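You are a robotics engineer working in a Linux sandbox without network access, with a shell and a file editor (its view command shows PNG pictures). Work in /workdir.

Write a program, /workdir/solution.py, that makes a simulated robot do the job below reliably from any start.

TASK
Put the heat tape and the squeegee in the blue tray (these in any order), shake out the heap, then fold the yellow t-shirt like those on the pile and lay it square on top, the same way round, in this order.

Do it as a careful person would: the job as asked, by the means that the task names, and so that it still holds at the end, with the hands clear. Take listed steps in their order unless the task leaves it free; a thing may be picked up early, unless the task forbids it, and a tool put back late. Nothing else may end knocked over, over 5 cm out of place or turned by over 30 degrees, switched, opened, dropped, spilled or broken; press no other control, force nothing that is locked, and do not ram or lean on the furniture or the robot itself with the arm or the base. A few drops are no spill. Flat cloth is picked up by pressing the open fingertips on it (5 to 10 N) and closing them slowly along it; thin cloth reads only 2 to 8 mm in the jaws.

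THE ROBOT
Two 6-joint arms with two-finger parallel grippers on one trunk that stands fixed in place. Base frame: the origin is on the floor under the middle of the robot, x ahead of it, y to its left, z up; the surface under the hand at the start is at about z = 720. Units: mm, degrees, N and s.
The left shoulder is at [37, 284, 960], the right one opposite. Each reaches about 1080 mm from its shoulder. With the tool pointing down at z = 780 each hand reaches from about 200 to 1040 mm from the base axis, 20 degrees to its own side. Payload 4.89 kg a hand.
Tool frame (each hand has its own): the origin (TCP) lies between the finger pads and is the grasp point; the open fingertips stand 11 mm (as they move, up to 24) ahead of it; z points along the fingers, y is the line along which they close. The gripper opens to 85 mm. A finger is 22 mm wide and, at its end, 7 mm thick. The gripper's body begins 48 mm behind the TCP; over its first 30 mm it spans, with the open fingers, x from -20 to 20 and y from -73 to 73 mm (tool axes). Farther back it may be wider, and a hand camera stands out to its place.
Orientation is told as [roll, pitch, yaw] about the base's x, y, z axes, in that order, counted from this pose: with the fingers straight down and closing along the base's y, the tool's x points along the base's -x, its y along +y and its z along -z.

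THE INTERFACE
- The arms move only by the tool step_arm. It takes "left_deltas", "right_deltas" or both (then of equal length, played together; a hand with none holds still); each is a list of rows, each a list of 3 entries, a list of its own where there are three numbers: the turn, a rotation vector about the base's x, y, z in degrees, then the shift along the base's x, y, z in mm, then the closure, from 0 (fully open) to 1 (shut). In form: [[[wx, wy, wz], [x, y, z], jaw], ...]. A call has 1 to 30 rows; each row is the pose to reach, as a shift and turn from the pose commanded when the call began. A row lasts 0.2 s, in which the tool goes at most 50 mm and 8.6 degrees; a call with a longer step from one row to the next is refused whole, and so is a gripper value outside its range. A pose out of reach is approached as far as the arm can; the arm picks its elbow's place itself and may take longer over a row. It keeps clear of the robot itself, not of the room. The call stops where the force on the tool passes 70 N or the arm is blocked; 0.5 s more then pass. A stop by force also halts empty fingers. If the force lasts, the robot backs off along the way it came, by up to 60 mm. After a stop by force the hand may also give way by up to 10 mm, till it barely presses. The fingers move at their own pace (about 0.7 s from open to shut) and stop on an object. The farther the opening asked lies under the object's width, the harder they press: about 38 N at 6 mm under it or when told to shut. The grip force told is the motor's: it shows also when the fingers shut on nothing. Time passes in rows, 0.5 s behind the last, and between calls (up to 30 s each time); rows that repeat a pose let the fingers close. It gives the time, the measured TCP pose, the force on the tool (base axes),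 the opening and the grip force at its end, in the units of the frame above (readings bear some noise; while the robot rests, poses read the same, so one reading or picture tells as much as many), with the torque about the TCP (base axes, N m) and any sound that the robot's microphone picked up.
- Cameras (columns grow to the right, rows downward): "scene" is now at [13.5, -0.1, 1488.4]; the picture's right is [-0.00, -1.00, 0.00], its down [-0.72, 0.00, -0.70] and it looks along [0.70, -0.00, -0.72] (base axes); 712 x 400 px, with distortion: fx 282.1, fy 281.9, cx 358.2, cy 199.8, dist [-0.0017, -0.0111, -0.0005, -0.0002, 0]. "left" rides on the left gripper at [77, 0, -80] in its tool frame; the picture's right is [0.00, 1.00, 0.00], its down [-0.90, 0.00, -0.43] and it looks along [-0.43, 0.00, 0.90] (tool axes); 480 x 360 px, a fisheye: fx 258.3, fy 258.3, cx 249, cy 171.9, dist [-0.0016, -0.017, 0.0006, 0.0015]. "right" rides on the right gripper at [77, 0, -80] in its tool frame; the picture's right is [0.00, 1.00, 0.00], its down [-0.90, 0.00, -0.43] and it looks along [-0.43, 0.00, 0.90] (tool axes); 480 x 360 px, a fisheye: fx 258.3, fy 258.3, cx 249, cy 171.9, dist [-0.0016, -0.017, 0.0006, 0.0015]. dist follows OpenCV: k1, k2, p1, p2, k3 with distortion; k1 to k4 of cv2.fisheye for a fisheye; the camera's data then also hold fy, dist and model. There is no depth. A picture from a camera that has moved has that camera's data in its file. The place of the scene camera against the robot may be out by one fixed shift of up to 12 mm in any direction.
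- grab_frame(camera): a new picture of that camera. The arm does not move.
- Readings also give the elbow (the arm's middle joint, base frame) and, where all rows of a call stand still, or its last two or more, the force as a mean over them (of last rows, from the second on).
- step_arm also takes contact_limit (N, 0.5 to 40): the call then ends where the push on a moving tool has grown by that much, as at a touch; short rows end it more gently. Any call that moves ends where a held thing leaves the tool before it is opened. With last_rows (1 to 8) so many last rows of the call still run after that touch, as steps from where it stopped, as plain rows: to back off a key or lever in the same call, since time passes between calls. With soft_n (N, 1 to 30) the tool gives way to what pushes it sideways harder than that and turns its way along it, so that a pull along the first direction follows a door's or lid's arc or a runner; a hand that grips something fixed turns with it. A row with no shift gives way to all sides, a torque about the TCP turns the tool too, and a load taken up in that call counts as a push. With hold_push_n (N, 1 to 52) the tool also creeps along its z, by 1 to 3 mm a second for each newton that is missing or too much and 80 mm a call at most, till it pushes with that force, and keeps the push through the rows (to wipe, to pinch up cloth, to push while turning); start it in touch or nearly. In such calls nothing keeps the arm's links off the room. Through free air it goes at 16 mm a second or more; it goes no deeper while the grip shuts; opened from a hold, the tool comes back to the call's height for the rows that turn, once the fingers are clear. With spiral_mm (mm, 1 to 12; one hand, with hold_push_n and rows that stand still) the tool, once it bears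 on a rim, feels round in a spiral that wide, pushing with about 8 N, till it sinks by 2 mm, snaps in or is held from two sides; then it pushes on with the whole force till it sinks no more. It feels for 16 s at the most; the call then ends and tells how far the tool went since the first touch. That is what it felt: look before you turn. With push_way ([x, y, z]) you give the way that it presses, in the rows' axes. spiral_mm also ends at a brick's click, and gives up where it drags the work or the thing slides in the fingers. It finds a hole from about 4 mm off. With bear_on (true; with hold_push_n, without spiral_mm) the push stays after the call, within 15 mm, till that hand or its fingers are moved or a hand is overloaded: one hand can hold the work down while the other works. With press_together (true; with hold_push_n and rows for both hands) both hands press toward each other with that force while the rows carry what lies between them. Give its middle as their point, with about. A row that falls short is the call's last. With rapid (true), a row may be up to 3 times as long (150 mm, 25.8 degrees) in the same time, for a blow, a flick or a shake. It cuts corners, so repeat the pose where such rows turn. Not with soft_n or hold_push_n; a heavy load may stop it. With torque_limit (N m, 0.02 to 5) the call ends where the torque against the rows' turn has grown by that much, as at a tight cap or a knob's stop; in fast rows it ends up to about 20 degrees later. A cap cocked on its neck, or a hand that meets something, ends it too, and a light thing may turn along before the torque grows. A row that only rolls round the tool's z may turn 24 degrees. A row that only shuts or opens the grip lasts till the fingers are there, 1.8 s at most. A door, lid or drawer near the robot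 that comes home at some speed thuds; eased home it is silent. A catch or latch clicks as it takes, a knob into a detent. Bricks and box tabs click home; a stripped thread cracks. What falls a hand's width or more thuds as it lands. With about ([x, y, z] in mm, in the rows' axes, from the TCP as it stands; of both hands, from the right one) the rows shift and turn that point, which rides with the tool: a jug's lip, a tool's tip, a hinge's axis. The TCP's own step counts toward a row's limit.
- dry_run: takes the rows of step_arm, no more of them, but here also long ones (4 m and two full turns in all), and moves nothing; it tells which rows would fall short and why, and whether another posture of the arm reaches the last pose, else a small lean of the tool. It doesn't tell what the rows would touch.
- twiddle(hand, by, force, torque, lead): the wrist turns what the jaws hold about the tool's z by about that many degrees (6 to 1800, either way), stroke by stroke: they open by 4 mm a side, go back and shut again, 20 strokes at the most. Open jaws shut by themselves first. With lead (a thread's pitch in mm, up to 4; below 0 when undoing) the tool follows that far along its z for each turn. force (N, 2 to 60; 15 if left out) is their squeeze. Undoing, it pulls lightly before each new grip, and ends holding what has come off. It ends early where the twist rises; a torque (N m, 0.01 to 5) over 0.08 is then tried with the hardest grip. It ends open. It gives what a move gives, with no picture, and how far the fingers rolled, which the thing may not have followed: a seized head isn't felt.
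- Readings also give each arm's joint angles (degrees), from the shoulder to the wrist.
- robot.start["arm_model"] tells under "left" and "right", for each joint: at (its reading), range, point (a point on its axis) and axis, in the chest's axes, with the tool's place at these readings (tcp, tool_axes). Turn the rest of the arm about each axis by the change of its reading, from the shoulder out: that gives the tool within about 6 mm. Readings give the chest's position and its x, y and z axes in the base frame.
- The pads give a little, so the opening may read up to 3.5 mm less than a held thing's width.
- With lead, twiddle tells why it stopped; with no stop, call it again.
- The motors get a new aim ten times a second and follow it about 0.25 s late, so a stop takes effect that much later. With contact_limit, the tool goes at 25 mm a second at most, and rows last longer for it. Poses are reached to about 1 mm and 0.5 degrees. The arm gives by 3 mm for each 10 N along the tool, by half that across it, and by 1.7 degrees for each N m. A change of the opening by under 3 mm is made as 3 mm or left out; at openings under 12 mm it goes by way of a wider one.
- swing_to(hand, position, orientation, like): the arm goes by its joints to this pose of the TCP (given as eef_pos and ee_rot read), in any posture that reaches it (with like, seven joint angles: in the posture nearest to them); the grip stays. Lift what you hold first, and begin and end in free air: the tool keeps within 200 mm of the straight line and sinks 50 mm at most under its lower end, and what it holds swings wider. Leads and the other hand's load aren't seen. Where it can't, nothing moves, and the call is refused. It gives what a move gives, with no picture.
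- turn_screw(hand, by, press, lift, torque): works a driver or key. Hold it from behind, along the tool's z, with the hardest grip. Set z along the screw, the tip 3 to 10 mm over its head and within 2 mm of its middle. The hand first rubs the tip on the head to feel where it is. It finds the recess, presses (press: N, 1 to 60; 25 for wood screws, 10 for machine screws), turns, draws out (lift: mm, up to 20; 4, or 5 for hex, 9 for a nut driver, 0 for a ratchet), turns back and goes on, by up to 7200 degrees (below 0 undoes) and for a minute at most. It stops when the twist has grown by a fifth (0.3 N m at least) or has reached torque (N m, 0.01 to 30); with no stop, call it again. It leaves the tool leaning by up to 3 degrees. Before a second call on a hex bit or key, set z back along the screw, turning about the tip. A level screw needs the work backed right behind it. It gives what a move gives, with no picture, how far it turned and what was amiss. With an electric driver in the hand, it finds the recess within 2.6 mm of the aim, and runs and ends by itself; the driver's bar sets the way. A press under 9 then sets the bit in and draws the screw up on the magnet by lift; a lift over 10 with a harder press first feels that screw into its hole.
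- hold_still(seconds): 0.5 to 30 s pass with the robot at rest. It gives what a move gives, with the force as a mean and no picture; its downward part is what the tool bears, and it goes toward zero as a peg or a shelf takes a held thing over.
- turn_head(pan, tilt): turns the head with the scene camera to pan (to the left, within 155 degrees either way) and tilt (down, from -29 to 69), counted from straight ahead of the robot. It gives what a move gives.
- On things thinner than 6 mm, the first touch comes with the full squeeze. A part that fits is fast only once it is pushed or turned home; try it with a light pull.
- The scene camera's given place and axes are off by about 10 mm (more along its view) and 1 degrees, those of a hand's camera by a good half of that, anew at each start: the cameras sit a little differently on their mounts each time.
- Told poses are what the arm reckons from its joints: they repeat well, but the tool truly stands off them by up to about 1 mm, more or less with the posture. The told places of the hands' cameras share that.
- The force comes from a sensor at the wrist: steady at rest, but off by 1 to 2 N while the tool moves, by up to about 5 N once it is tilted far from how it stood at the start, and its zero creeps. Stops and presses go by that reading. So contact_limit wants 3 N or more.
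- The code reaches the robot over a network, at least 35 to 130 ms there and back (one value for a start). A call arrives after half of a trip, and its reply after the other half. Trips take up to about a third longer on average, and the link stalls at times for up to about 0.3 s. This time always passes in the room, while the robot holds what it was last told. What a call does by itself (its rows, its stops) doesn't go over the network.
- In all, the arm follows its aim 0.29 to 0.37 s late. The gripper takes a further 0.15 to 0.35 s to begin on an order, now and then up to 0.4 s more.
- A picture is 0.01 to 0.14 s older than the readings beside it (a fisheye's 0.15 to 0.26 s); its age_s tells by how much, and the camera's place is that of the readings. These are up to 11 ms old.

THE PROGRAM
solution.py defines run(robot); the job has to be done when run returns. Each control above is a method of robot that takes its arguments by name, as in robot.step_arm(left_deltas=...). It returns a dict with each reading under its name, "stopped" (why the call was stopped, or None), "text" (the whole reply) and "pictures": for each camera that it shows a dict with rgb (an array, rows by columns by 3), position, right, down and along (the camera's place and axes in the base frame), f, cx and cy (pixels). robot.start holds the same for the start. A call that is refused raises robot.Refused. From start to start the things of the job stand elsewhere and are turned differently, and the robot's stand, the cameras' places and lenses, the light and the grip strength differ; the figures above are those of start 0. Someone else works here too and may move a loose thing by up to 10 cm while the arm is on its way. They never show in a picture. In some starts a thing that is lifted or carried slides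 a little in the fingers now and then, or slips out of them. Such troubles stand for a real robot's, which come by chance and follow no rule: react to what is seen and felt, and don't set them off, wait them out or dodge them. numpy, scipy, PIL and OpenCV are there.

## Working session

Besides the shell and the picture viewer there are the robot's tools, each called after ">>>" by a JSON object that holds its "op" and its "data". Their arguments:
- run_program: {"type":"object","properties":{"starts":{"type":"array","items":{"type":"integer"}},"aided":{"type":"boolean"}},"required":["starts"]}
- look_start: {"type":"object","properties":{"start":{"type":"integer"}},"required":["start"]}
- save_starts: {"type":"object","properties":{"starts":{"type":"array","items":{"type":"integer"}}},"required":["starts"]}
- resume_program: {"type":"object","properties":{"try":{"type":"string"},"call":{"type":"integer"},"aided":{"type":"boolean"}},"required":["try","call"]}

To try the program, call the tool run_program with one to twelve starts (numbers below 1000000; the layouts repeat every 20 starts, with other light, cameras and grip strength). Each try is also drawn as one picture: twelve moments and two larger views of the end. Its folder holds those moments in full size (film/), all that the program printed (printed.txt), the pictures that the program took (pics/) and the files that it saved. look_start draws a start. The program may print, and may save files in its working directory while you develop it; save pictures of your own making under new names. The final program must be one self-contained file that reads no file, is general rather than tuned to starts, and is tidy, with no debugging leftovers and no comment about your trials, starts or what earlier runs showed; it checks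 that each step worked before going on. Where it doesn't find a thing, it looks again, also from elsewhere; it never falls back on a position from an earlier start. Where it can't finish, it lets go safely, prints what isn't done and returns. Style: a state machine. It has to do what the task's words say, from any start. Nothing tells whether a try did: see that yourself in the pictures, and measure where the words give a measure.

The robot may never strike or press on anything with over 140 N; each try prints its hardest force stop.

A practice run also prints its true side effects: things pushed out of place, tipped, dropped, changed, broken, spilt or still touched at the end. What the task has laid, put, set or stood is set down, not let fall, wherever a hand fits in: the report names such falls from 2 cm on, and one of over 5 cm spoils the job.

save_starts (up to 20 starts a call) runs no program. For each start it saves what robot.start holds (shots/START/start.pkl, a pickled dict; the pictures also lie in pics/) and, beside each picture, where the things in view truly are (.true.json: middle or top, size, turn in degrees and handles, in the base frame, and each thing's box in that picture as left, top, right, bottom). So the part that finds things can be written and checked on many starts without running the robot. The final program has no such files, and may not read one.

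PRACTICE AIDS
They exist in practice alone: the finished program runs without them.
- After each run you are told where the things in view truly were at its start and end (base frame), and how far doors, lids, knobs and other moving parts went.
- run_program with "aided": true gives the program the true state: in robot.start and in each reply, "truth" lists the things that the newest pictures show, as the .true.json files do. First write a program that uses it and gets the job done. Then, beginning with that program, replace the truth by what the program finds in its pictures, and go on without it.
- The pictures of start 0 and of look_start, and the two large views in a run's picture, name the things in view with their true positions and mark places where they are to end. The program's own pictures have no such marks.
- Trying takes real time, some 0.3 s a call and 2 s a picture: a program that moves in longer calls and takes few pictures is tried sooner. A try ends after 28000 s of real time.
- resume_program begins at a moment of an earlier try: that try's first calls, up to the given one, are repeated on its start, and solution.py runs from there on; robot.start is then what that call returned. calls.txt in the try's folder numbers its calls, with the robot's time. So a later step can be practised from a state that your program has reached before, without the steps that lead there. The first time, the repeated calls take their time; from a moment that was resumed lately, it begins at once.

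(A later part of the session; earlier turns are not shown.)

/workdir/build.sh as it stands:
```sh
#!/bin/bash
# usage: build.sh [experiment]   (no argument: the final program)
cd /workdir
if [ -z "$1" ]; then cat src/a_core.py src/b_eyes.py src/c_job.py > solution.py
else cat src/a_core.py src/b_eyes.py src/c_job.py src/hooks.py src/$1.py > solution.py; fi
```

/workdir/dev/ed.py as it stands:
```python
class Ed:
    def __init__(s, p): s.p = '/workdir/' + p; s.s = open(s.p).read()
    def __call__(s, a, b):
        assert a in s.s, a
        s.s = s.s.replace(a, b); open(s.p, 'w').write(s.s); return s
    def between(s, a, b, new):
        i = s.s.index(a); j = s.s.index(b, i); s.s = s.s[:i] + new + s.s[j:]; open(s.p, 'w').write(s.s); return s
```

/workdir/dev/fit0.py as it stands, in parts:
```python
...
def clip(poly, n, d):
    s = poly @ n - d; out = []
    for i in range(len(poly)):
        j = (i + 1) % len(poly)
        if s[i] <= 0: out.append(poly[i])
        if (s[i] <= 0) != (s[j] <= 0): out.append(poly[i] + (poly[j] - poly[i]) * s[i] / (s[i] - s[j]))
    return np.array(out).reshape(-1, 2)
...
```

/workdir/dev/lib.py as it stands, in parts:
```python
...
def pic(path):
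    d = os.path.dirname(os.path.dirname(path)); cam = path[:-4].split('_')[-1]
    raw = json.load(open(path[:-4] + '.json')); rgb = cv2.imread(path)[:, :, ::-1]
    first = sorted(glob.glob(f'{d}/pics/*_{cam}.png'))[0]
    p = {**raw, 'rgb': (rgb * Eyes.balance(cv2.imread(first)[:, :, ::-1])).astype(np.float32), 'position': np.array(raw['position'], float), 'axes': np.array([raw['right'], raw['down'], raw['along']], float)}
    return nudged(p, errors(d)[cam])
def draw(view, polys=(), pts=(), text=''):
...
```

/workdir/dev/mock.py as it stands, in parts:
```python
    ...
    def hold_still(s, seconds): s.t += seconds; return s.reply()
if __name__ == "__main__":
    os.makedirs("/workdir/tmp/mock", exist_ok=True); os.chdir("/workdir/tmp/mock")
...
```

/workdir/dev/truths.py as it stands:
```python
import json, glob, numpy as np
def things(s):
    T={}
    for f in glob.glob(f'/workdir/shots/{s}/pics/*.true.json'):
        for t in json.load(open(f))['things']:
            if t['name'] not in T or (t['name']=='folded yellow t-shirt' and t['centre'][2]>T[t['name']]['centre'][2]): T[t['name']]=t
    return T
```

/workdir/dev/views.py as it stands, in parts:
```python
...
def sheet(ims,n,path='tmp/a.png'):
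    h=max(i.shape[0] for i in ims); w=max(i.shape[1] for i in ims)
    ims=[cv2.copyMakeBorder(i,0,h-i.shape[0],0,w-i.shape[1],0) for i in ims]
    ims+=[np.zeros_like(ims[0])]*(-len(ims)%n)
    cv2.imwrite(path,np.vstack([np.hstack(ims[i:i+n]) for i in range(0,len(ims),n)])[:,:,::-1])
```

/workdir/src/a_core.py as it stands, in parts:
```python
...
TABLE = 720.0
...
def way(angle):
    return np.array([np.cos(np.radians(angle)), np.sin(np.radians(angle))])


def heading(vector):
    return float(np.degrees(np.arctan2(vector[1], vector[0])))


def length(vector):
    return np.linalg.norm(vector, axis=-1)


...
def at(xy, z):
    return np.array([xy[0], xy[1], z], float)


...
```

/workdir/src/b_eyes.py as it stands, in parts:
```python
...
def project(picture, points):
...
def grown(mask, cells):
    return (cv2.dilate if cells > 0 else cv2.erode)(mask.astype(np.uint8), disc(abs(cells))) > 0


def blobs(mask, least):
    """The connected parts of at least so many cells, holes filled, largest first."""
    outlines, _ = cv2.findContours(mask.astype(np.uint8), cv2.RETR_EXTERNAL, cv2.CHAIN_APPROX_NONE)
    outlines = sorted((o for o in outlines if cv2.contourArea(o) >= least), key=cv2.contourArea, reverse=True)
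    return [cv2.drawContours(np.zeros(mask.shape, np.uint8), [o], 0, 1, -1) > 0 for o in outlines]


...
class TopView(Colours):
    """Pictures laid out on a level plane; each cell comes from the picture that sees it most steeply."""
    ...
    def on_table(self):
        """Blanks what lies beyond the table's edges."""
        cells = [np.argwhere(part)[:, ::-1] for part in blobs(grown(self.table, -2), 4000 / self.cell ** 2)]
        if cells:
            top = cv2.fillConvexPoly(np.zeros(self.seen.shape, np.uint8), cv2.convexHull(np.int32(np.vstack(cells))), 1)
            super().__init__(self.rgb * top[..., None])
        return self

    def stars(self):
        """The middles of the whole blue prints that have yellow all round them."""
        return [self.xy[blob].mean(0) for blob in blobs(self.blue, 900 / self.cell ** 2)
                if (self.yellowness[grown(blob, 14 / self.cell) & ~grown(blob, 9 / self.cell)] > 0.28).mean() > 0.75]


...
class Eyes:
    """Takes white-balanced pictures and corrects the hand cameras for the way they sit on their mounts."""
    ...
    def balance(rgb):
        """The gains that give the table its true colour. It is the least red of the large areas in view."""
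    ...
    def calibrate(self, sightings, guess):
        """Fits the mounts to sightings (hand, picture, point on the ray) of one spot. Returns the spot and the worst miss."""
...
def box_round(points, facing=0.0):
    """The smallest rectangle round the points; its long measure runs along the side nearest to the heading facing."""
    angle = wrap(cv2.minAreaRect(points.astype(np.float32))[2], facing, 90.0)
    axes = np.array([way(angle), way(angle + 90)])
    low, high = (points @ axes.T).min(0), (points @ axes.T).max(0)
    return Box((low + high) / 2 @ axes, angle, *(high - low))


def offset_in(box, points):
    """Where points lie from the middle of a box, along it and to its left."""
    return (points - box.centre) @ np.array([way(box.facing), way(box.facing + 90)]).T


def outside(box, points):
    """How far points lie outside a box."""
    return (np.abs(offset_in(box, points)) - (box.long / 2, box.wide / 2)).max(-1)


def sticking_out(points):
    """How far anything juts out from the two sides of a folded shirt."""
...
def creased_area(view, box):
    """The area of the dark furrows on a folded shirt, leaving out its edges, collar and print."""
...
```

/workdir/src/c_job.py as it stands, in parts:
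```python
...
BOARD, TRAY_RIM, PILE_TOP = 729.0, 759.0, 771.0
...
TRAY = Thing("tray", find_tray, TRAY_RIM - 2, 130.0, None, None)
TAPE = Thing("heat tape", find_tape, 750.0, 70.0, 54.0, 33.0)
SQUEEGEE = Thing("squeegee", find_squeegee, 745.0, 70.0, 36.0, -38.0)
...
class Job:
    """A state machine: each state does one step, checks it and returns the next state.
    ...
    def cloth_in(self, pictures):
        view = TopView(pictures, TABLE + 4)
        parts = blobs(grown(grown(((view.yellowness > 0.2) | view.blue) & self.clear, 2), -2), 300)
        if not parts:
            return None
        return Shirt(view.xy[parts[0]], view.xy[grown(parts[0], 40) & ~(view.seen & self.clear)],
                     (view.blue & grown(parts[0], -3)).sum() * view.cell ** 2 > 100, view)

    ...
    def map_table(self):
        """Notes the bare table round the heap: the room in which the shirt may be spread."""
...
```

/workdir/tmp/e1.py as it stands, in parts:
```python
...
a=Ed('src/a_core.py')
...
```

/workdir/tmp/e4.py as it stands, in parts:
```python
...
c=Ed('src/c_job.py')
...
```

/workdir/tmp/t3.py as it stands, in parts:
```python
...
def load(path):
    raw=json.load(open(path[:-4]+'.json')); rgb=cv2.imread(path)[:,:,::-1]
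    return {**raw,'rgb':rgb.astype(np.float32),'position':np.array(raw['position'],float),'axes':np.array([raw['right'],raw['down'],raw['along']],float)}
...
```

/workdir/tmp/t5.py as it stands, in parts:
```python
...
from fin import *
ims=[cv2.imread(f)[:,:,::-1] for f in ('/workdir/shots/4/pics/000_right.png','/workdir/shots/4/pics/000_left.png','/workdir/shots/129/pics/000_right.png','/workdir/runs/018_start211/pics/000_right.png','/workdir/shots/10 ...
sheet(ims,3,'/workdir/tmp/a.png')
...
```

```bash
cd /workdir/dev && sed -i "s|first = sorted(glob.glob(f'{d}/pics/\*_{cam}.png'))\[0\]|first = sorted(glob.glob(f'{d}/pics/*_{cam}.png'))[:2][-1]|" lib.py && cat > fin.py <<'EOF'
# tools for runs of the final build (no log.txt): the calibration is replayed from the pictures
import lib
from lib import *
from functools import lru_cache
ZERO = {k: np.zeros(6) for k in ('scene', 'left', 'right')}
def files(d, cam): return sorted(glob.glob(f'{d}/pics/*_{cam}.png'))[1:]
@lru_cache(None)
def calib(d):
    lib.errors = lambda d: ZERO
    try:
        r, l = files(d, 'right'), files(d, 'left')
        view = TopView([pic(f) for f in r[:2]], PILE_TOP)
        guess = at(min(view.stars(), key=lambda star: view.table[length(view.xy - star) < 170].mean()), PILE_TOP)
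        S = []
        for hand, f in [('right', f) for f in r[2:8]] + [('left', f) for f in l[:2]]:
            p = pic(f)
            for star in TopView([p], PILE_TOP, guess[:2], (100, 100), 0.5).stars()[:1]: S.append((hand, p, at(star, PILE_TOP)))
        e = Eyes(None); star, miss = e.calibrate(S, guess)
        return {**ZERO, **e.error}, star, miss, len(S)
    finally:
        lib.errors = lambda d: calib(d)[0]
lib.errors = lambda d: calib(d)[0]
EOF
cat > ends.py <<'EOF'
from fin import *
# usage: ends.py RUN [starts] -> the last look at the pile, with the outline of the pile as it was
run=sys.argv[1]; ds=[f'/workdir/runs/{run}_start{s}' for s in sys.argv[2].split(',')] if len(sys.argv)>2 else sorted(glob.glob(f'/workdir/runs/{run}_start*'))
ims=[]
for d in ds:
    _,star,miss,n=calib(d); r=files(d,'right')
    def box_of(p,z,c):
        v=TopView([p],z,c,(280,260),1.0); pts=v.xy[blobs(grown(grown(v.yellow,-3),3),15000)[0]]; return box_round(pts),pts,v
    try:
        pile=box_of(pic(r[8]),star[2]-8,star[:2])[0]; last=pic(r[-1]); box,pts,v=box_of(last,785,star[:2])
    except Exception as e: print(d,e); continue
    ax=np.array([way(pile.facing),way(pile.facing+90)]); R=pile.centre+np.array([(1,1),(1,-1),(-1,-1),(-1,1)])*(pile.long/2,pile.wide/2)@ax
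    t=f'{d[-3:]} {box.long:.0f}x{box.wide:.0f} off {offset_in(pile,box.centre).round()} {box.facing-pile.facing:.0f}deg out {outside(pile,pts).max():.0f} jut {sticking_out(pts):.0f} cr {creased_area(v,box):.0f}'
    print(t,f'cal {miss:.1f} {n}')
    ims.append(draw(TopView([last],785,pile.centre,(145,135),0.7),[R],text=t))
sheet(ims,min(len(ims),4),'/workdir/tmp/a.png')
EOF
python3 ends.py 023
```

```text
224 228x177 off [2. 1.] 2deg out 5 jut 4 cr 0 cal 0.5 8
225 226x185 off [ 2. -1.] 2deg out 3 jut 4 cr 0 cal 0.4 8
226 212x187 off [-16.  30.] -1deg out 34 jut 2 cr 745 cal 0.6 8
227 231x189 off [ 5. -3.] 1deg out 8 jut 10 cr 0 cal 0.6 8
228 231x190 off [ 4. -5.] 1deg out 6 jut 9 cr 0 cal 0.5 8
229 232x184 off [ 5. -2.] 1deg out 8 jut 9 cr 0 cal 0.3 8
230 228x183 off [ 2. -1.] 1deg out 3 jut 5 cr 0 cal 0.5 8
231 231x178 off [4. 1.] 2deg out 8 jut 3 cr 0 cal 0.6 8
232 229x182 off [ 3. -1.] 3deg out 6 jut 4 cr 0 cal 0.4 8
233 226x184 off [0. 2.] 1deg out 3 jut 3 cr 0 cal 0.6 8
234 231x191 off [5. 2.] 2deg out 7 jut 4 cr 0 cal 0.3 8
235 227x192 off [4. 4.] 1deg out 10 jut 8 cr 59 cal 0.4 8
```

View /workdir/tmp/a.png

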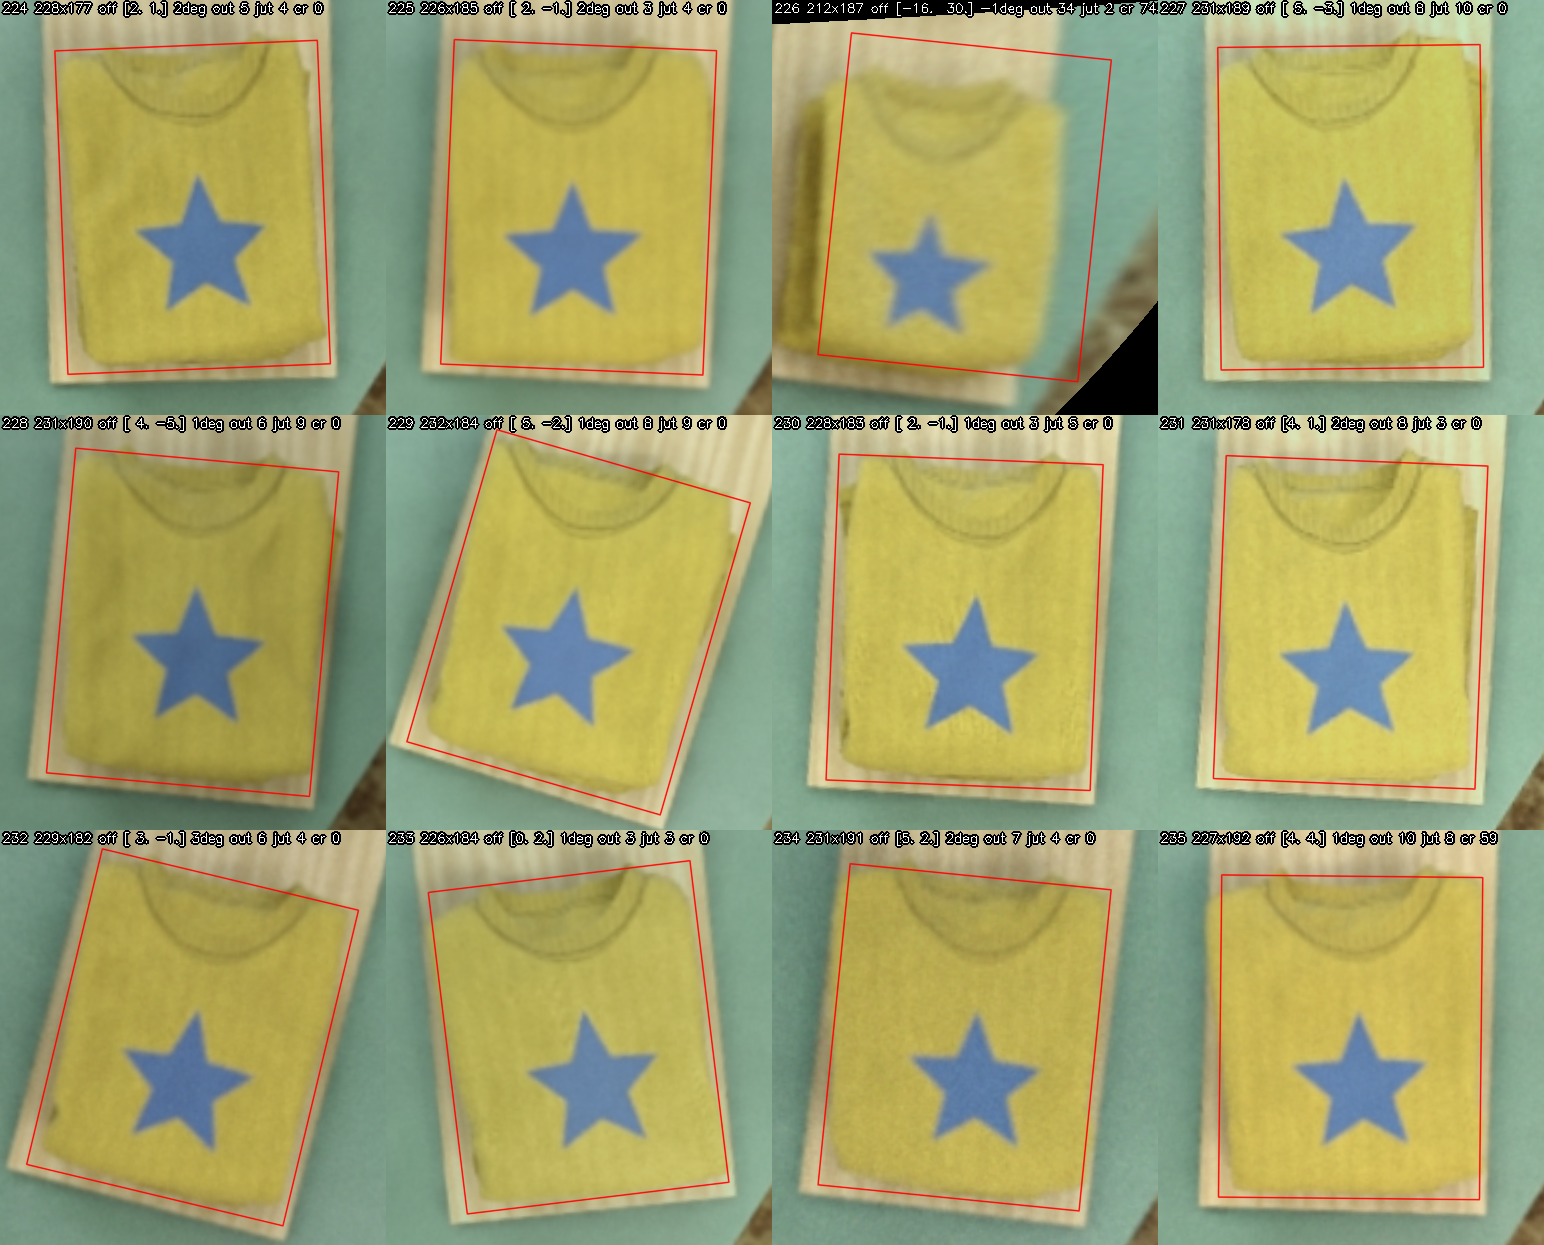

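```bash
cd /workdir && cat > tmp/t6.py <<'EOF'
import sys; sys.path.insert(0,'/workdir/dev')
from fin import *
fs=sorted(glob.glob('/workdir/shots/*/pics/000_*.png'))+sorted(f for r in ('018','019','023') for f in glob.glob(f'/workdir/runs/{r}_start*/pics/000_*.png'))
R=[]
for f in fs:
    raw=json.load(open(f[:-4]+'.json')); rgb=cv2.imread(f)[:,:,::-1].astype(np.float32)
    p={**raw,'rgb':rgb,'position':np.array(raw['position'],float),'axes':np.array([raw['right'],raw['down'],raw['along']],float)}
    P=np.array([(x,y,720.) for x in range(420,1000,10) for y in list(range(-210,-120,10))+list(range(190,250,10))])
    u,v,ok=project(p,P)
    if ok.sum()<60: continue
    u,v=u[ok].astype(int),v[ok].astype(int); col=np.median(rgb[v,u],0)
    g=rgb[...,1]; hp=g-cv2.GaussianBlur(g,(0,0),1.5); noise=1.48*np.median(np.abs(hp[v,u]))
    gs=cv2.GaussianBlur(g,(0,0),0.7); sharp=np.percentile(np.hypot(cv2.Sobel(gs,-1,1,0),cv2.Sobel(gs,-1,0,1)),99.7)/np.percentile(np.hypot(*(cv2.Sobel(cv2.GaussianBlur(g,(0,0),3),-1,*k) for k in((1,0),(0,1)))),99.7)
    R.append((f.split('/')[3][-3:],f.split('_')[-1][:-4],col[1],col[0]/col[1],col[2]/col[1],noise,sharp,(rgb.max(-1)>253).mean(),f))
print(len(R))
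for k,n in zip(range(2,8),'level r/g b/g noise sharp clipped'.split()):
    a=np.array([r[k] for r in R]); o=np.argsort(a)
    print(n,np.percentile(a,[5,50,95]).round(2),'low',[(R[i][0],R[i][1][0],round(float(a[i]),2)) for i in o[:4]],'high',[(R[i][0],R[i][1][0],round(float(a[i]),2)) for i in o[-4:]])
import pickle; pickle.dump(R,open('/workdir/tmp/cams.pkl','wb'))
EOF
python3 tmp/t6.py
```

```text
288
level [125.35 153.   188.65] low [('125', 's', 110.0), ('212', 's', 112.0), ('232', 's', 117.0), ('112', 's', 119.0)] high [('4', 'r', 202.0), ('137', 'l', 207.5), ('126', 'r', 209.0), ('105', 'l', 216.0)]
r/g [0.77 0.83 0.88] low [('232', 'l', 0.69), ('9', 'l', 0.74), ('15', 'l', 0.74), ('234', 's', 0.74)] high [('227', 's', 0.91), ('117', 's', 0.91), ('4', 'r', 0.91), ('116', 'r', 0.92)]
b/g [0.84 0.89 0.94] low [('202', 's', 0.79), ('202', 'l', 0.79), ('229', 'l', 0.8), ('207', 's', 0.8)] high [('232', 'l', 0.96), ('200', 'r', 0.96), ('129', 'r', 0.97), ('226', 'l', 1.29)]
noise [0.72 1.36 2.26] low [('108', 'l', 0.63), ('220', 'r', 0.63), ('103', 'r', 0.64), ('121', 'r', 0.64)] high [('222', 's', 2.43), ('10', 'l', 2.45), ('210', 'r', 2.45), ('212', 'l', 2.45)]
sharp [2.28 2.74 3.15] low [('226', 'r', 2.1), ('206', 'r', 2.12), ('128', 'l', 2.15), ('11', 'l', 2.18)] high [('100', 'l', 3.22), ('5', 's', 3.22), ('105', 's', 3.24), ('230', 's', 3.25)]
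clipped [0.   0.   0.02] low [('107', 's', 0.0), ('108', 'r', 0.0), ('108', 's', 0.0), ('109', 'l', 0.0)] high [('126', 'r', 0.05), ('6', 'r', 0.05), ('119', 'r', 0.07), ('118', 'r', 0.08)]
```

```bash
cd /workdir && cat > dev/stress.py <<'EOF'
from fin import *
from multiprocessing import Pool
rng=np.random.default_rng(0)
def degrade(rgb,kind):
    x=rgb.astype(np.float32)
    if kind=='blue': x=x*(0.95,1,1.45)
    if kind=='warm': x=x*(1.25,1,0.68)
    if kind=='green': x=x*(0.8,1.15,0.8)
    if kind=='magenta': x=x*(1.2,0.85,1.2)
    if kind=='dark': x=x*0.45+rng.normal(0,2.5,x.shape)
    if kind=='bright': x=x*1.45
    if kind=='blur': x=cv2.GaussianBlur(x,(0,0),1.6)
    if kind=='grain': x=x+rng.normal(0,6,x.shape)
    if kind=='haze': x=x*0.75+50
    return np.clip(x,0,255).round()
def one(arg):
    d,kind=arg
    err,star,_,_=calib(d); r=files(d,'right')
    gain=Eyes.balance(degrade(cv2.imread(r[0])[:,:,::-1],kind))
    def P(f):
        p=pic(f); p['rgb']=(degrade(cv2.imread(f)[:,:,::-1],kind)*gain).astype(np.float32); return p
    out={}
    def T(name,fn):
        try: out[name]=np.array(fn(),float)
        except Exception as e: out[name]=None
    T('star0',lambda:min(TopView([P(f) for f in r[:2]],PILE_TOP).stars(),key=lambda s:length(s-star[:2])))
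    T('stars',lambda:np.concatenate([TopView([P(f)],PILE_TOP,star[:2],(100,100),0.5).stars()[0] for f in r[2:8]]))
    def pile(f,z):
        v=TopView([P(f)],z,star[:2],(280,260),1.0); pts=v.xy[blobs(grown(grown(v.yellow,-3),3),15000)[0]]; return box_round(pts),pts,v
    T('pile',lambda:(lambda b:[*b.centre,b.facing,b.long,b.wide])(pile(r[8],star[2]-8)[0]))
    for k,th in enumerate((TRAY,TAPE,SQUEEGEE)):
        fs=r[9+3*k:12+3*k]; ps=[P(f) for f in fs]
        T(th.name+'_far',lambda:th.find(TopView(ps[:2],th.z,(730,ps[0]['position'][1]),(400,400),1.5).on_table()).centre/3)
        T(th.name,lambda:th.find(TopView(ps[2:],th.z,ps[2]['position'][:2]+(47,0),(th.reach,)*2,0.5)).centre)
    def end():
        b,pts,v=pile(r[-1],785); return [*b.centre,b.long,b.wide,sticking_out(pts),creased_area(v,b)/20]
    T('end',end)
    # surveys of the shirt
    pos=[np.array(json.load(open(f[:-4]+'.json'))['position']) for f in r]
    idx=[i for i in range(12,len(r)-1) if pos[i][2]>1080 and pos[i+1][2]>1150 and pos[i][0]>pos[i+1][0]+100 and pos[i][1]>-150]
    v=TopView([P(f) for f in r[idx[0]:idx[0]+2]],TABLE)
    job=Job.__new__(Job); job.star=star; job.setbacks=0; job.survey=lambda y=0:[P(f) for f in r[idx[0]:idx[0]+2]]
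    def mt(): job.map_table(); return [job.middle,job.near,job.clear[50:280,190:450].mean()*100]
    T('map',mt)
    for i in idx[2:-1][-4:]:
        def sh():
            s=job.cloth_in([P(f) for f in r[i:i+2]]); b=box_round(s.points); return [*s.points.mean(0),b.long,b.wide,s.print_up*20]
        T(f'shirt{i-idx[-1]}',sh)
    return d,kind,out
if __name__=='__main__':
    ds=[f'/workdir/runs/023_start{s}' for s in (sys.argv[1].split(','))]
    kinds=['none']+(sys.argv[2].split(',') if len(sys.argv)>2 else 'blue warm green magenta dark bright blur grain haze'.split())
    with Pool(os.cpu_count()) as p: R=p.map(one,[(d,k) for d in ds for k in kinds])
    base={d:o for d,k,o in R if k=='none'}
    for k in kinds:
        bad=[]
        for d,kk,o in R:
            if kk!=k: continue
            for n,v in o.items():
                b=base[d].get(n)
                if v is None or b is None: bad.append(f'{d[-3:]}:{n}=None')
                elif np.abs(v-b).max()>4.5: bad.append(f'{d[-3:]}:{n}[{np.abs(v-b).argmax()}]{(v-b)[np.abs(v-b).argmax()]:+.0f}')
        print(k,len(bad),' '.join(bad)[:700])
EOF
nproc; cd dev; time python3 stress.py 224,225,227,228,230,231,232,233,234
```

```text
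2
none 0 
blue 7 224:map[1]-12 228:map[1]+6 231:star0=None 231:stars=None 231:end[5]+26 233:star0=None 233:map[1]-8
warm 10 224:map[1]-12 227:stars=None 227:squeegee_far[0]-7 227:squeegee[0]-22 227:end=None 228:map[1]+6 231:stars=None 231:end[4]+38 233:star0=None 233:stars=None
green 2 224:map[1]-12 233:map[1]-8
magenta 7 227:stars=None 227:squeegee_far[0]-7 227:squeegee[0]-22 227:end=None 228:map[1]+6 230:map[1]+6 233:star0=None
dark 4 224:map[1]-18 227:map[1]-12 232:map[1]-6 233:map[1]-6
bright 32 224:squeegee_far[0]-7 227:star0=None 227:stars=None 227:pile[4]-8 227:heat tape_far=None 227:squeegee_far[0]-7 227:squeegee[0]-22 227:end=None 227:map[0]+236 227:shirt-5[2]-5 228:squeegee_far[0]-7 228:squeegee[0]-22 230:squeegee_far[0]-7 230:squeegee[0]-22 230:map[1]+6 231:star0=None 231:stars=None 231:heat tape_far=None 231:squeegee_far[0]-7 231:squeegee[0]-22 231:end=None 231:map[0]+272 231:shirt-7[0]-6 231:shirt-5[0]-7 233:star0=None 233:stars=None 233:pile=None 233:heat tape=None 233:squeegee_far[0]-7 233:squeegee[0]-22 233:end[3]-11 233:map[0]+68
blur 8 225:star0=None 227:star0=None 231:star0=None 232:star0=None 233:star0=None 233:squeegee_far=None 234:star0=None 234:map[1]+6
grain 4 224:map[1]-16 227:map[1]-12 232:map[1]-6 233:map[1]-8
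haze 55 224:star0=None 224:pile[4]-7 224:squeegee_far=None 224:squeegee=None 224:end[2]-11 224:map[0]+270 225:star0=None 225:pile[3]-6 225:squeegee_far=None 225:squeegee=None 225:end[2]-11 225:shirt-9[3]-6 227:star0=None 227:pile[4]-6 227:heat tape_far=None 227:squeegee_far=None 227:squeegee=None 227:end[2]-11 227:map[1]-12 228:star0=None 228:pile[3]-6 228:squeegee_far=None 228:end[2]-8 230:star0=None 230:pile[4]-6 230:squeegee_far=None 230:squeegee=None 230:end[2]-7 230:shirt-7[2]-7 231:star0=None 231:pile[4]-6 231:squeegee_far=None 231:end[2]-9 231:shirt-5[2]-5 231:shirt-3[2]-7 232:star0=None 232:pile[4]-5 232:squeegee_far=None 232:squeegee=None 232:end[2]-7 232:map[1]-6 232:shirt-9[3]-7 233:star0
real	3m27.895s
user	6m13.357s
sys	0m11.633s
```

```bash
cd /workdir && cat > dev/sides.py <<'EOF'
from fin import *
# usage: sides.py RUN starts -> oblique views of the finished pile (from the survey before the last looks)
ims=[]
for s in sys.argv[2].split(','):
    d=f'/workdir/runs/{sys.argv[1]}_start{s}'; r=files(d,'right'); star=calib(d)[1]
    for f in (r[-4],):
        p=pic(f); u,v,_=project(p,star+(45,0,0)); u,v=int(u),int(v)
        im=np.clip(p['rgb'],0,255).astype(np.uint8); im=cv2.copyMakeBorder(im,100,100,100,100,0)[v+100-60:v+100+60,u+100-50:u+100+50]
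        im=cv2.resize(im,None,fx=3,fy=3,interpolation=cv2.INTER_CUBIC); cv2.putText(im,s,(2,14),0,0.5,(255,255,255),1); ims.append(im)
sheet(ims,min(len(ims),6),'/workdir/tmp/a.png')
EOF
cd dev && python3 sides.py 023 224,225,227,228,229,230,231,232,233,234,235
```

```text
(no output)
```

View /workdir/tmp/a.png

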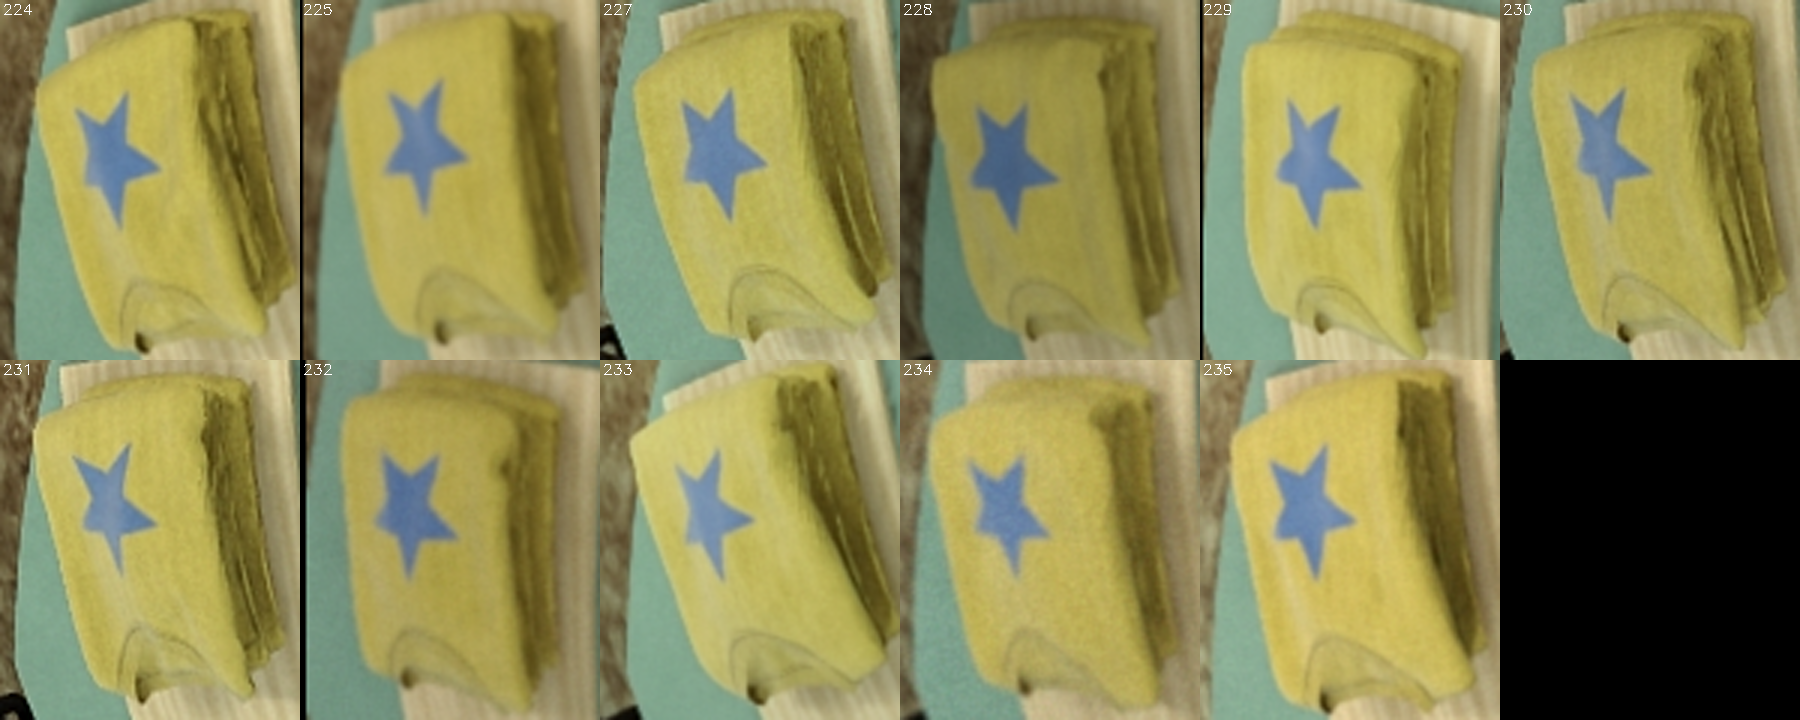

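View /workdir/runs/023_start233/film.png

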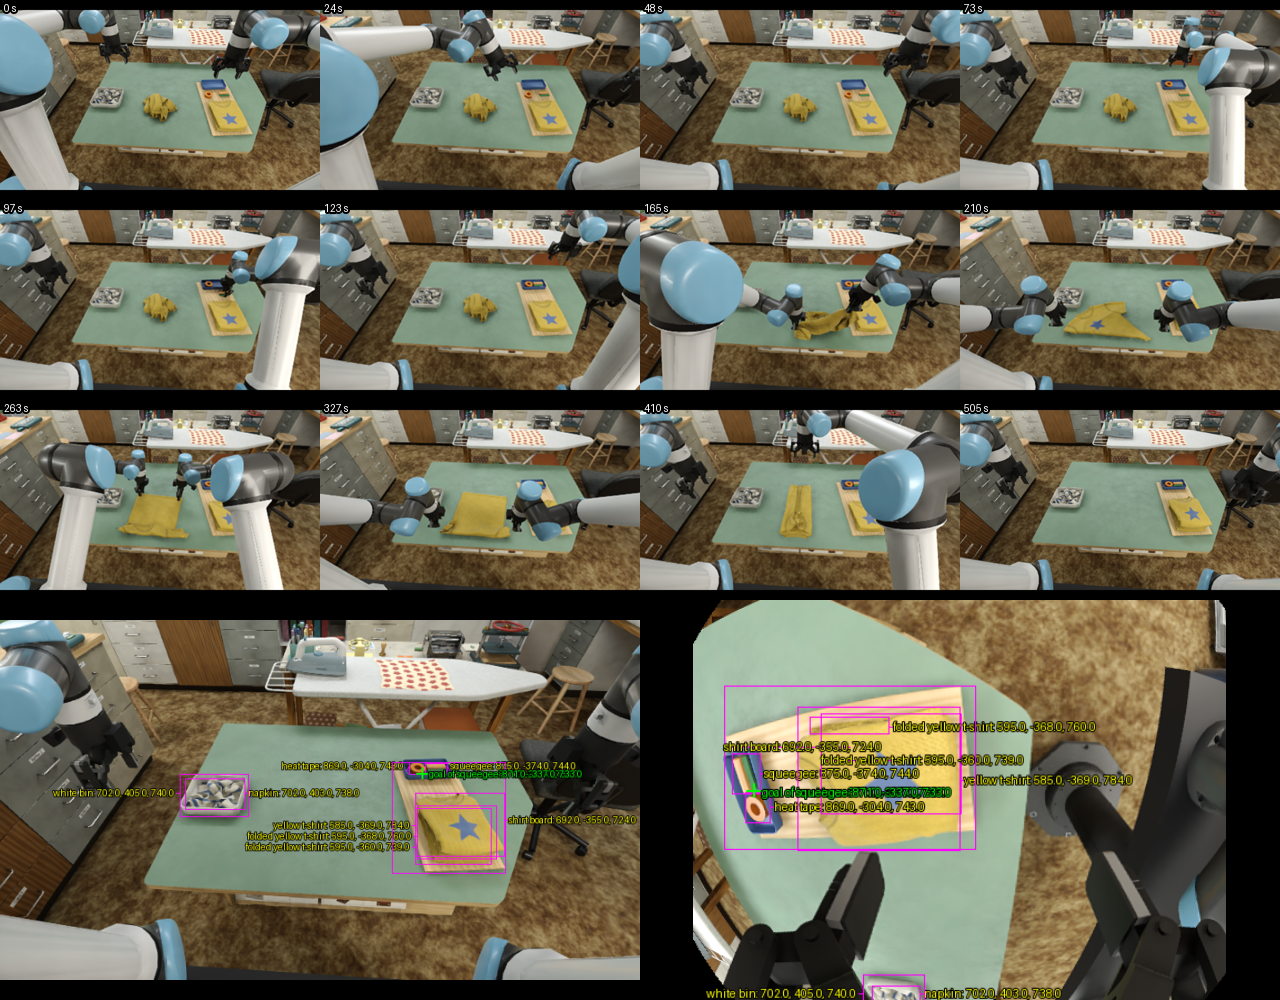

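```bash
cd /workdir && cat > dev/story.py <<'EOF'
from fin import *
# usage: story.py RUN starts -> the shirt at each survey
ims=[]
for s in sys.argv[2].split(','):
    d=f'/workdir/runs/{sys.argv[1]}_start{s}'; r=files(d,'right')
    pos=[np.array(json.load(open(f[:-4]+'.json'))['position']) for f in r]
    idx=[i for i in range(12,len(r)-1) if pos[i][2]>1080 and pos[i+1][2]>1150 and pos[i][0]>pos[i+1][0]+100 and pos[i][1]>-150]
    for i in idx[2:-1]:
        ims.append(draw(TopView([pic(f) for f in r[i:i+2]],TABLE+4,(660,30),(300,290),2.6),text=f'{s} {r[i][-13:-10]}'))
sheet(ims,min(len(ims),8),'/workdir/tmp/a.png')
EOF
cd dev && python3 story.py 023 229,234,235
```

```text
(no output)
```

View /workdir/tmp/a.png

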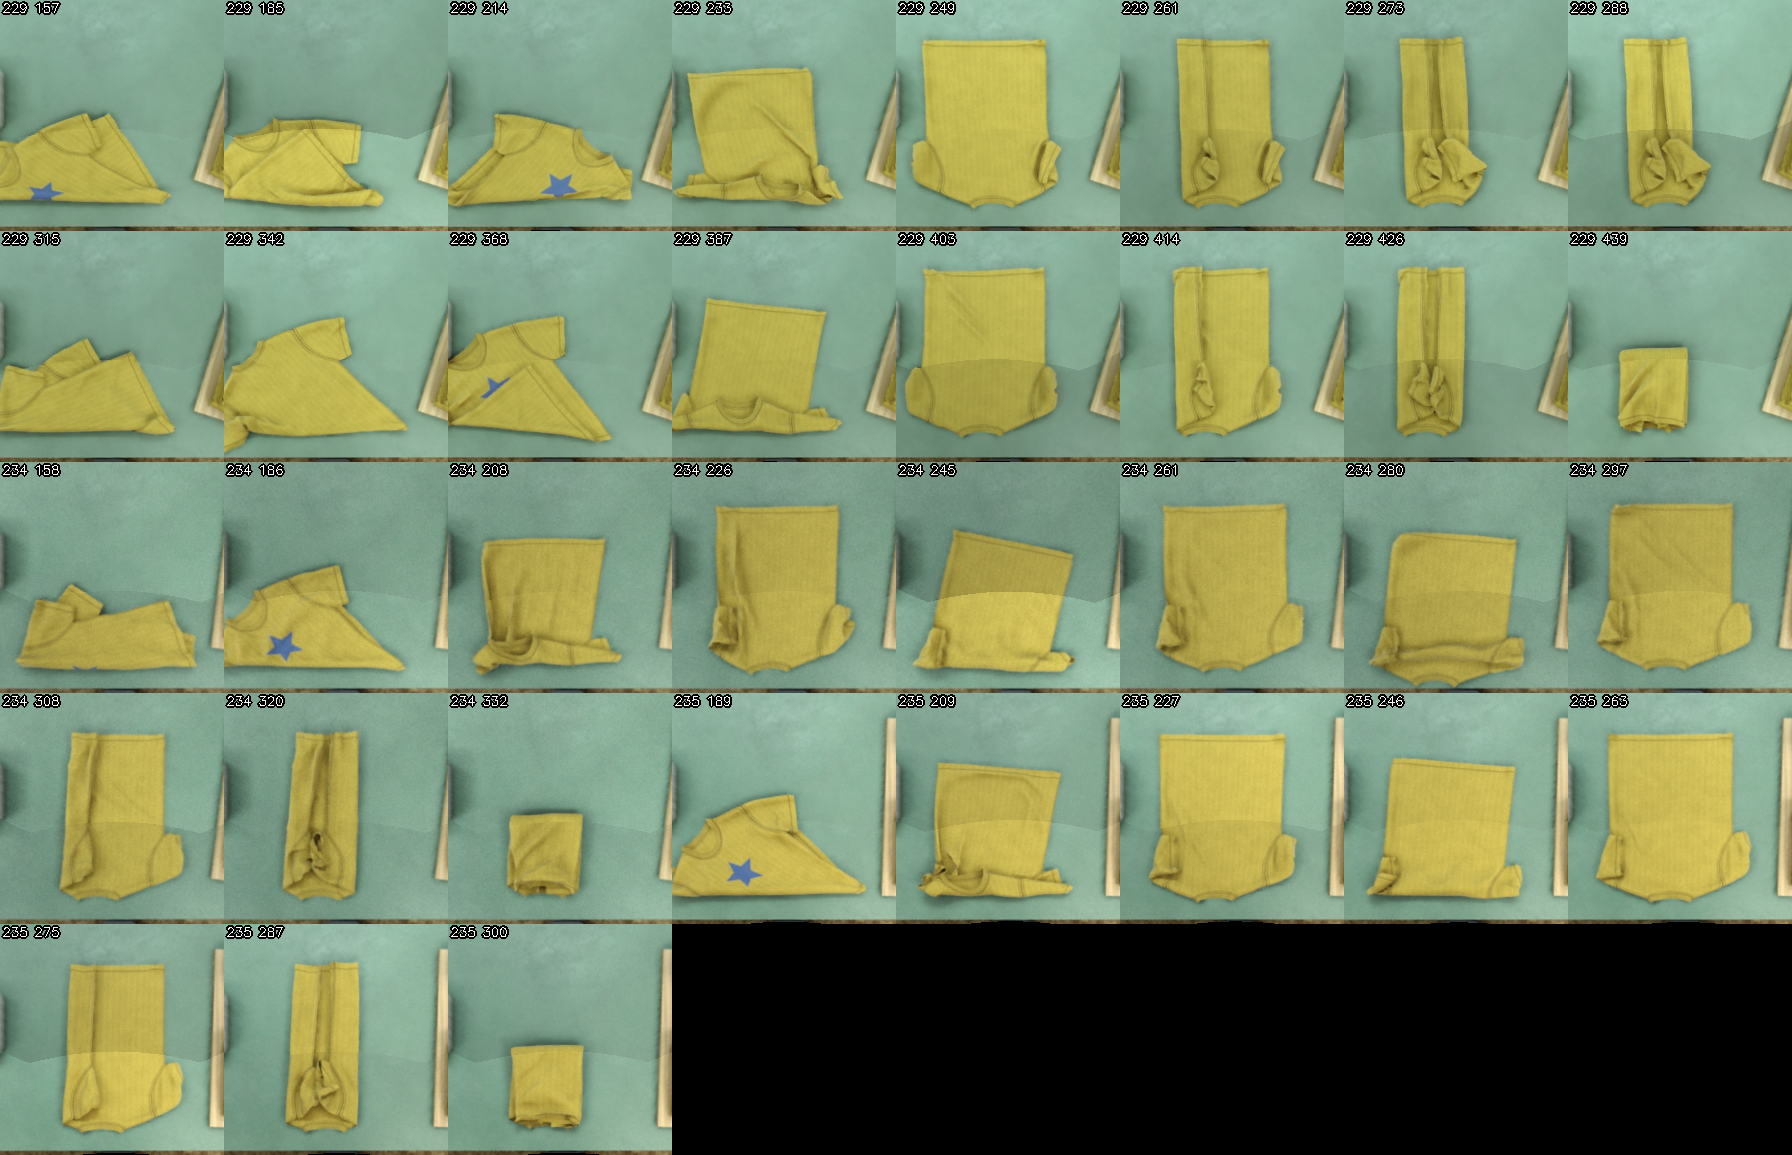

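```bash
cd /workdir && cat > dev/heights.py <<'EOF'
from fin import *
# usage: heights.py RUN starts -> height map of the top by plane sweep over the last three pictures
ims=[]
for s in sys.argv[2].split(','):
    d=f'/workdir/runs/{sys.argv[1]}_start{s}'; r=files(d,'right'); star=calib(d)[1]
    ps=[pic(f) for f in r[-3:]]
    S=[(p['position'],at(TopView([p],PILE_TOP,star[:2],(130,130),1.0).stars()[0],PILE_TOP)-p['position']) for p in ps[:2]]
    (a,ra),(b,rb)=S; c=a+ra*np.linalg.lstsq(np.array([ra,-rb]).T,b-a,rcond=None)[0][0]
    # tips of the star
    tips=[]
    for p in ps[:2]:
        v=TopView([p],c[2],c[:2],(70,70),0.25); m=blobs(v.blue,8000)[0]; pts=v.xy[m]; o=pts-pts.mean(0); T=[]
        for k in range(5):
            w=way(calibf:=72*k+heading(o[np.argmax(o[:,0])])); T.append(pts[np.argsort(-(o@w))[:60]].mean(0))
        tips.append(T)
    Z=[]
    for t0,t1 in zip(*tips):
        ra,rb=at(t0,c[2])-a,at(t1,c[2])-b; Z.append((a+ra*np.linalg.lstsq(np.array([ra,-rb]).T,b-a,rcond=None)[0][0])[2]-771)
    print(s,'pile star z',round(star[2],1),'new star',round(c[2]-771,1),'tips (collar,left,lowleft,lowright,right)',np.round(Z))
EOF
cd dev && python3 heights.py 023 224,225,227,228,229,230,231,232,233,234,235
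```

```text
224 pile star z 763.3 new star 24.9 tips (collar,left,lowleft,lowright,right) [34. 22. 22. 23. 20.]
225 pile star z 764.3 new star 22.5 tips (collar,left,lowleft,lowright,right) [31. 22. 20. 20. 22.]
227 pile star z 763.1 new star 24.0 tips (collar,left,lowleft,lowright,right) [31. 22. 22. 21. 23.]
228 pile star z 763.5 new star 30.3 tips (collar,left,lowleft,lowright,right) [38. 24. 26. 25. 33.]
229 pile star z 764.3 new star 26.6 tips (collar,left,lowleft,lowright,right) [32. 22. 23. 21. 25.]
230 pile star z 764.6 new star 29.7 tips (collar,left,lowleft,lowright,right) [36. 30. 28. 26. 19.]
231 pile star z 763.8 new star 27.0 tips (collar,left,lowleft,lowright,right) [34. 29. 23. 24. 19.]
232 pile star z 764.3 new star 25.2 tips (collar,left,lowleft,lowright,right) [33. 21. 19. 25. 23.]
233 pile star z 764.3 new star 25.9 tips (collar,left,lowleft,lowright,right) [35. 24. 24. 20. 20.]
234 pile star z 764.8 new star 23.1 tips (collar,left,lowleft,lowright,right) [27. 25. 21. 24. 18.]
235 pile star z 762.6 new star 22.4 tips (collar,left,lowleft,lowright,right) [27. 21. 17. 22. 21.]
```

```bash
cd /workdir && cat > tmp/e6.py <<'EOF'
import sys; sys.path[:0]=['/workdir/dev','/workdir']
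from ed import Ed
e=Ed('src/c_job.py')
e('''        parts = blobs(grown(grown(((view.yellowness > 0.2) | view.blue) & self.clear, 2), -2), 300)
        if not parts:
''','''        yellow = view.yellowness > 0.2
        parts = blobs(grown(grown((yellow | view.blue) & self.clear, 2), -2), 300)
        if not parts or yellow[parts[0]].mean() < 0.5:
''')
EOF
python3 tmp/e6.py; grep -n "error\|gain" src/hooks.py dev/mock.py | head; ./build.sh x0 && G='tight|SETB|Error|line |Done|done' timeout 550 python3 dev/mock.py 0,CH,SH,SS,flat 4,SH2,SS,flat 2>&1 | cut -c1-200 | tail -30
cat > tmp/t7.py <<'EOF'
import sys; sys.path.insert(0,'/workdir/dev')
from fin import *
d='/workdir/runs/023_start226'; r,l=files(d,'right'),files(d,'left'); star=calib(d)[1]
job=Job.__new__(Job); job.star=star; job.setbacks=0
i=r.index(d+'/pics/117_right.png'); job.survey=lambda y=0:[pic(f) for f in r[i:i+2]]; job.map_table(); print(job.middle,job.near)
ims=[]
for f in l[2:]:
    t=job.cloth_in([pic(f)]); tip=t.points[np.argmin(-t.points[:,1])]
    im=draw(t.view,[cv2.convexHull(t.points.astype(np.float32))[:,0]],[(tip,'tail')]); ims.append(im[150:400,150:450])
sheet(ims,4,'/workdir/tmp/a.png')
EOF
python3 tmp/t7.py
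```

```text
src/hooks.py:57:_wrap(Eyes, "calibrate", None, lambda self, out, *a: log("   calib", len(a[0]), out, self.error["left"], self.error["right"], "ERR", repr({k: v.round(3).tolist() for k, v in self.error.items()})))
dev/mock.py:1:"""Kinematic stand-in for the robot with a crude renderer: catches coding errors, over-long rows and unreachable poses."""
dev/mock.py:67:        pic["rgb"] = np.clip(im / s.job.eyes.gain[cam], 0, 255).astype(np.uint8); return pic
  File "/workdir/solution.py", line 1460, in run
  File "/workdir/solution.py", line 788, in work
  File "/workdir/solution.py", line 1415, in new
  File "/workdir/solution.py", line 1066, in calibrate
  File "/workdir/solution.py", line 805, in survey
  File "/workdir/solution.py", line 388, in look
  File "/workdir/solution.py", line 1399, in grab_frame
  File "/workdir/dev/mock.py", line 96, in grab_frame
  File "/workdir/dev/mock.py", line 67, in render
KeyError: 'right'
  File "/workdir/solution.py", line 1460, in run
  File "/workdir/solution.py", line 788, in work
  File "/workdir/solution.py", line 1415, in new
  File "/workdir/solution.py", line 1066, in calibrate
  File "/workdir/solution.py", line 805, in survey
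  File "/workdir/solution.py", line 388, in look
  File "/workdir/solution.py", line 1399, in grab_frame
  File "/workdir/dev/mock.py", line 96, in grab_frame
  File "/workdir/dev/mock.py", line 67, in render
KeyError: 'right'
KeyError: 'right'
start 0 ok 2 s 2 calls
KeyError: 'right'
start 4 ok 3 s 2 calls
38.0 368.0
```

View /workdir/tmp/a.png

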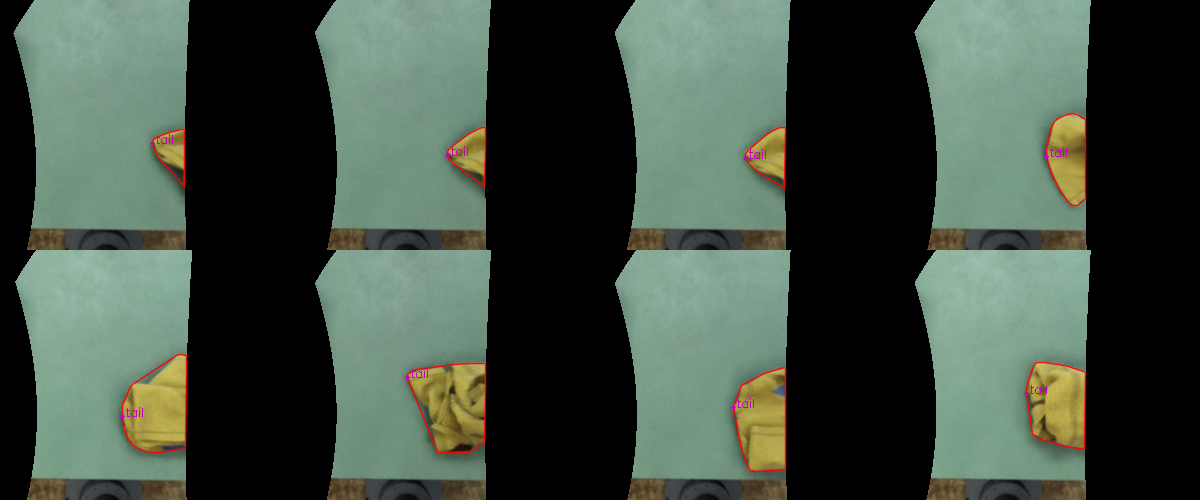

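```bash
cd /workdir && sed -i 's|im / s.job.eyes.gain\[cam\]|im / s.job.eyes.gain.get(cam, 1)|' dev/mock.py && ./build.sh x0 && G='tight|SETB|Error|line |Done|done' timeout 550 python3 dev/mock.py 0,CH,SH,SS,flat 4,SH2,SS,flat 2>&1 | cut -c1-200 | tail; ./build.sh && python3 -m py_compile solution.py && mkdir -p old/src_024 && cp src/*.py old/src_024/ && cp solution.py old/solution_024.py; tail -3 solution.py
```

```text
Done.
start 0 ok 375 s 236 calls
Done.
start 4 ok 330 s 215 calls

def run(robot):
    Job(robot).work()
```

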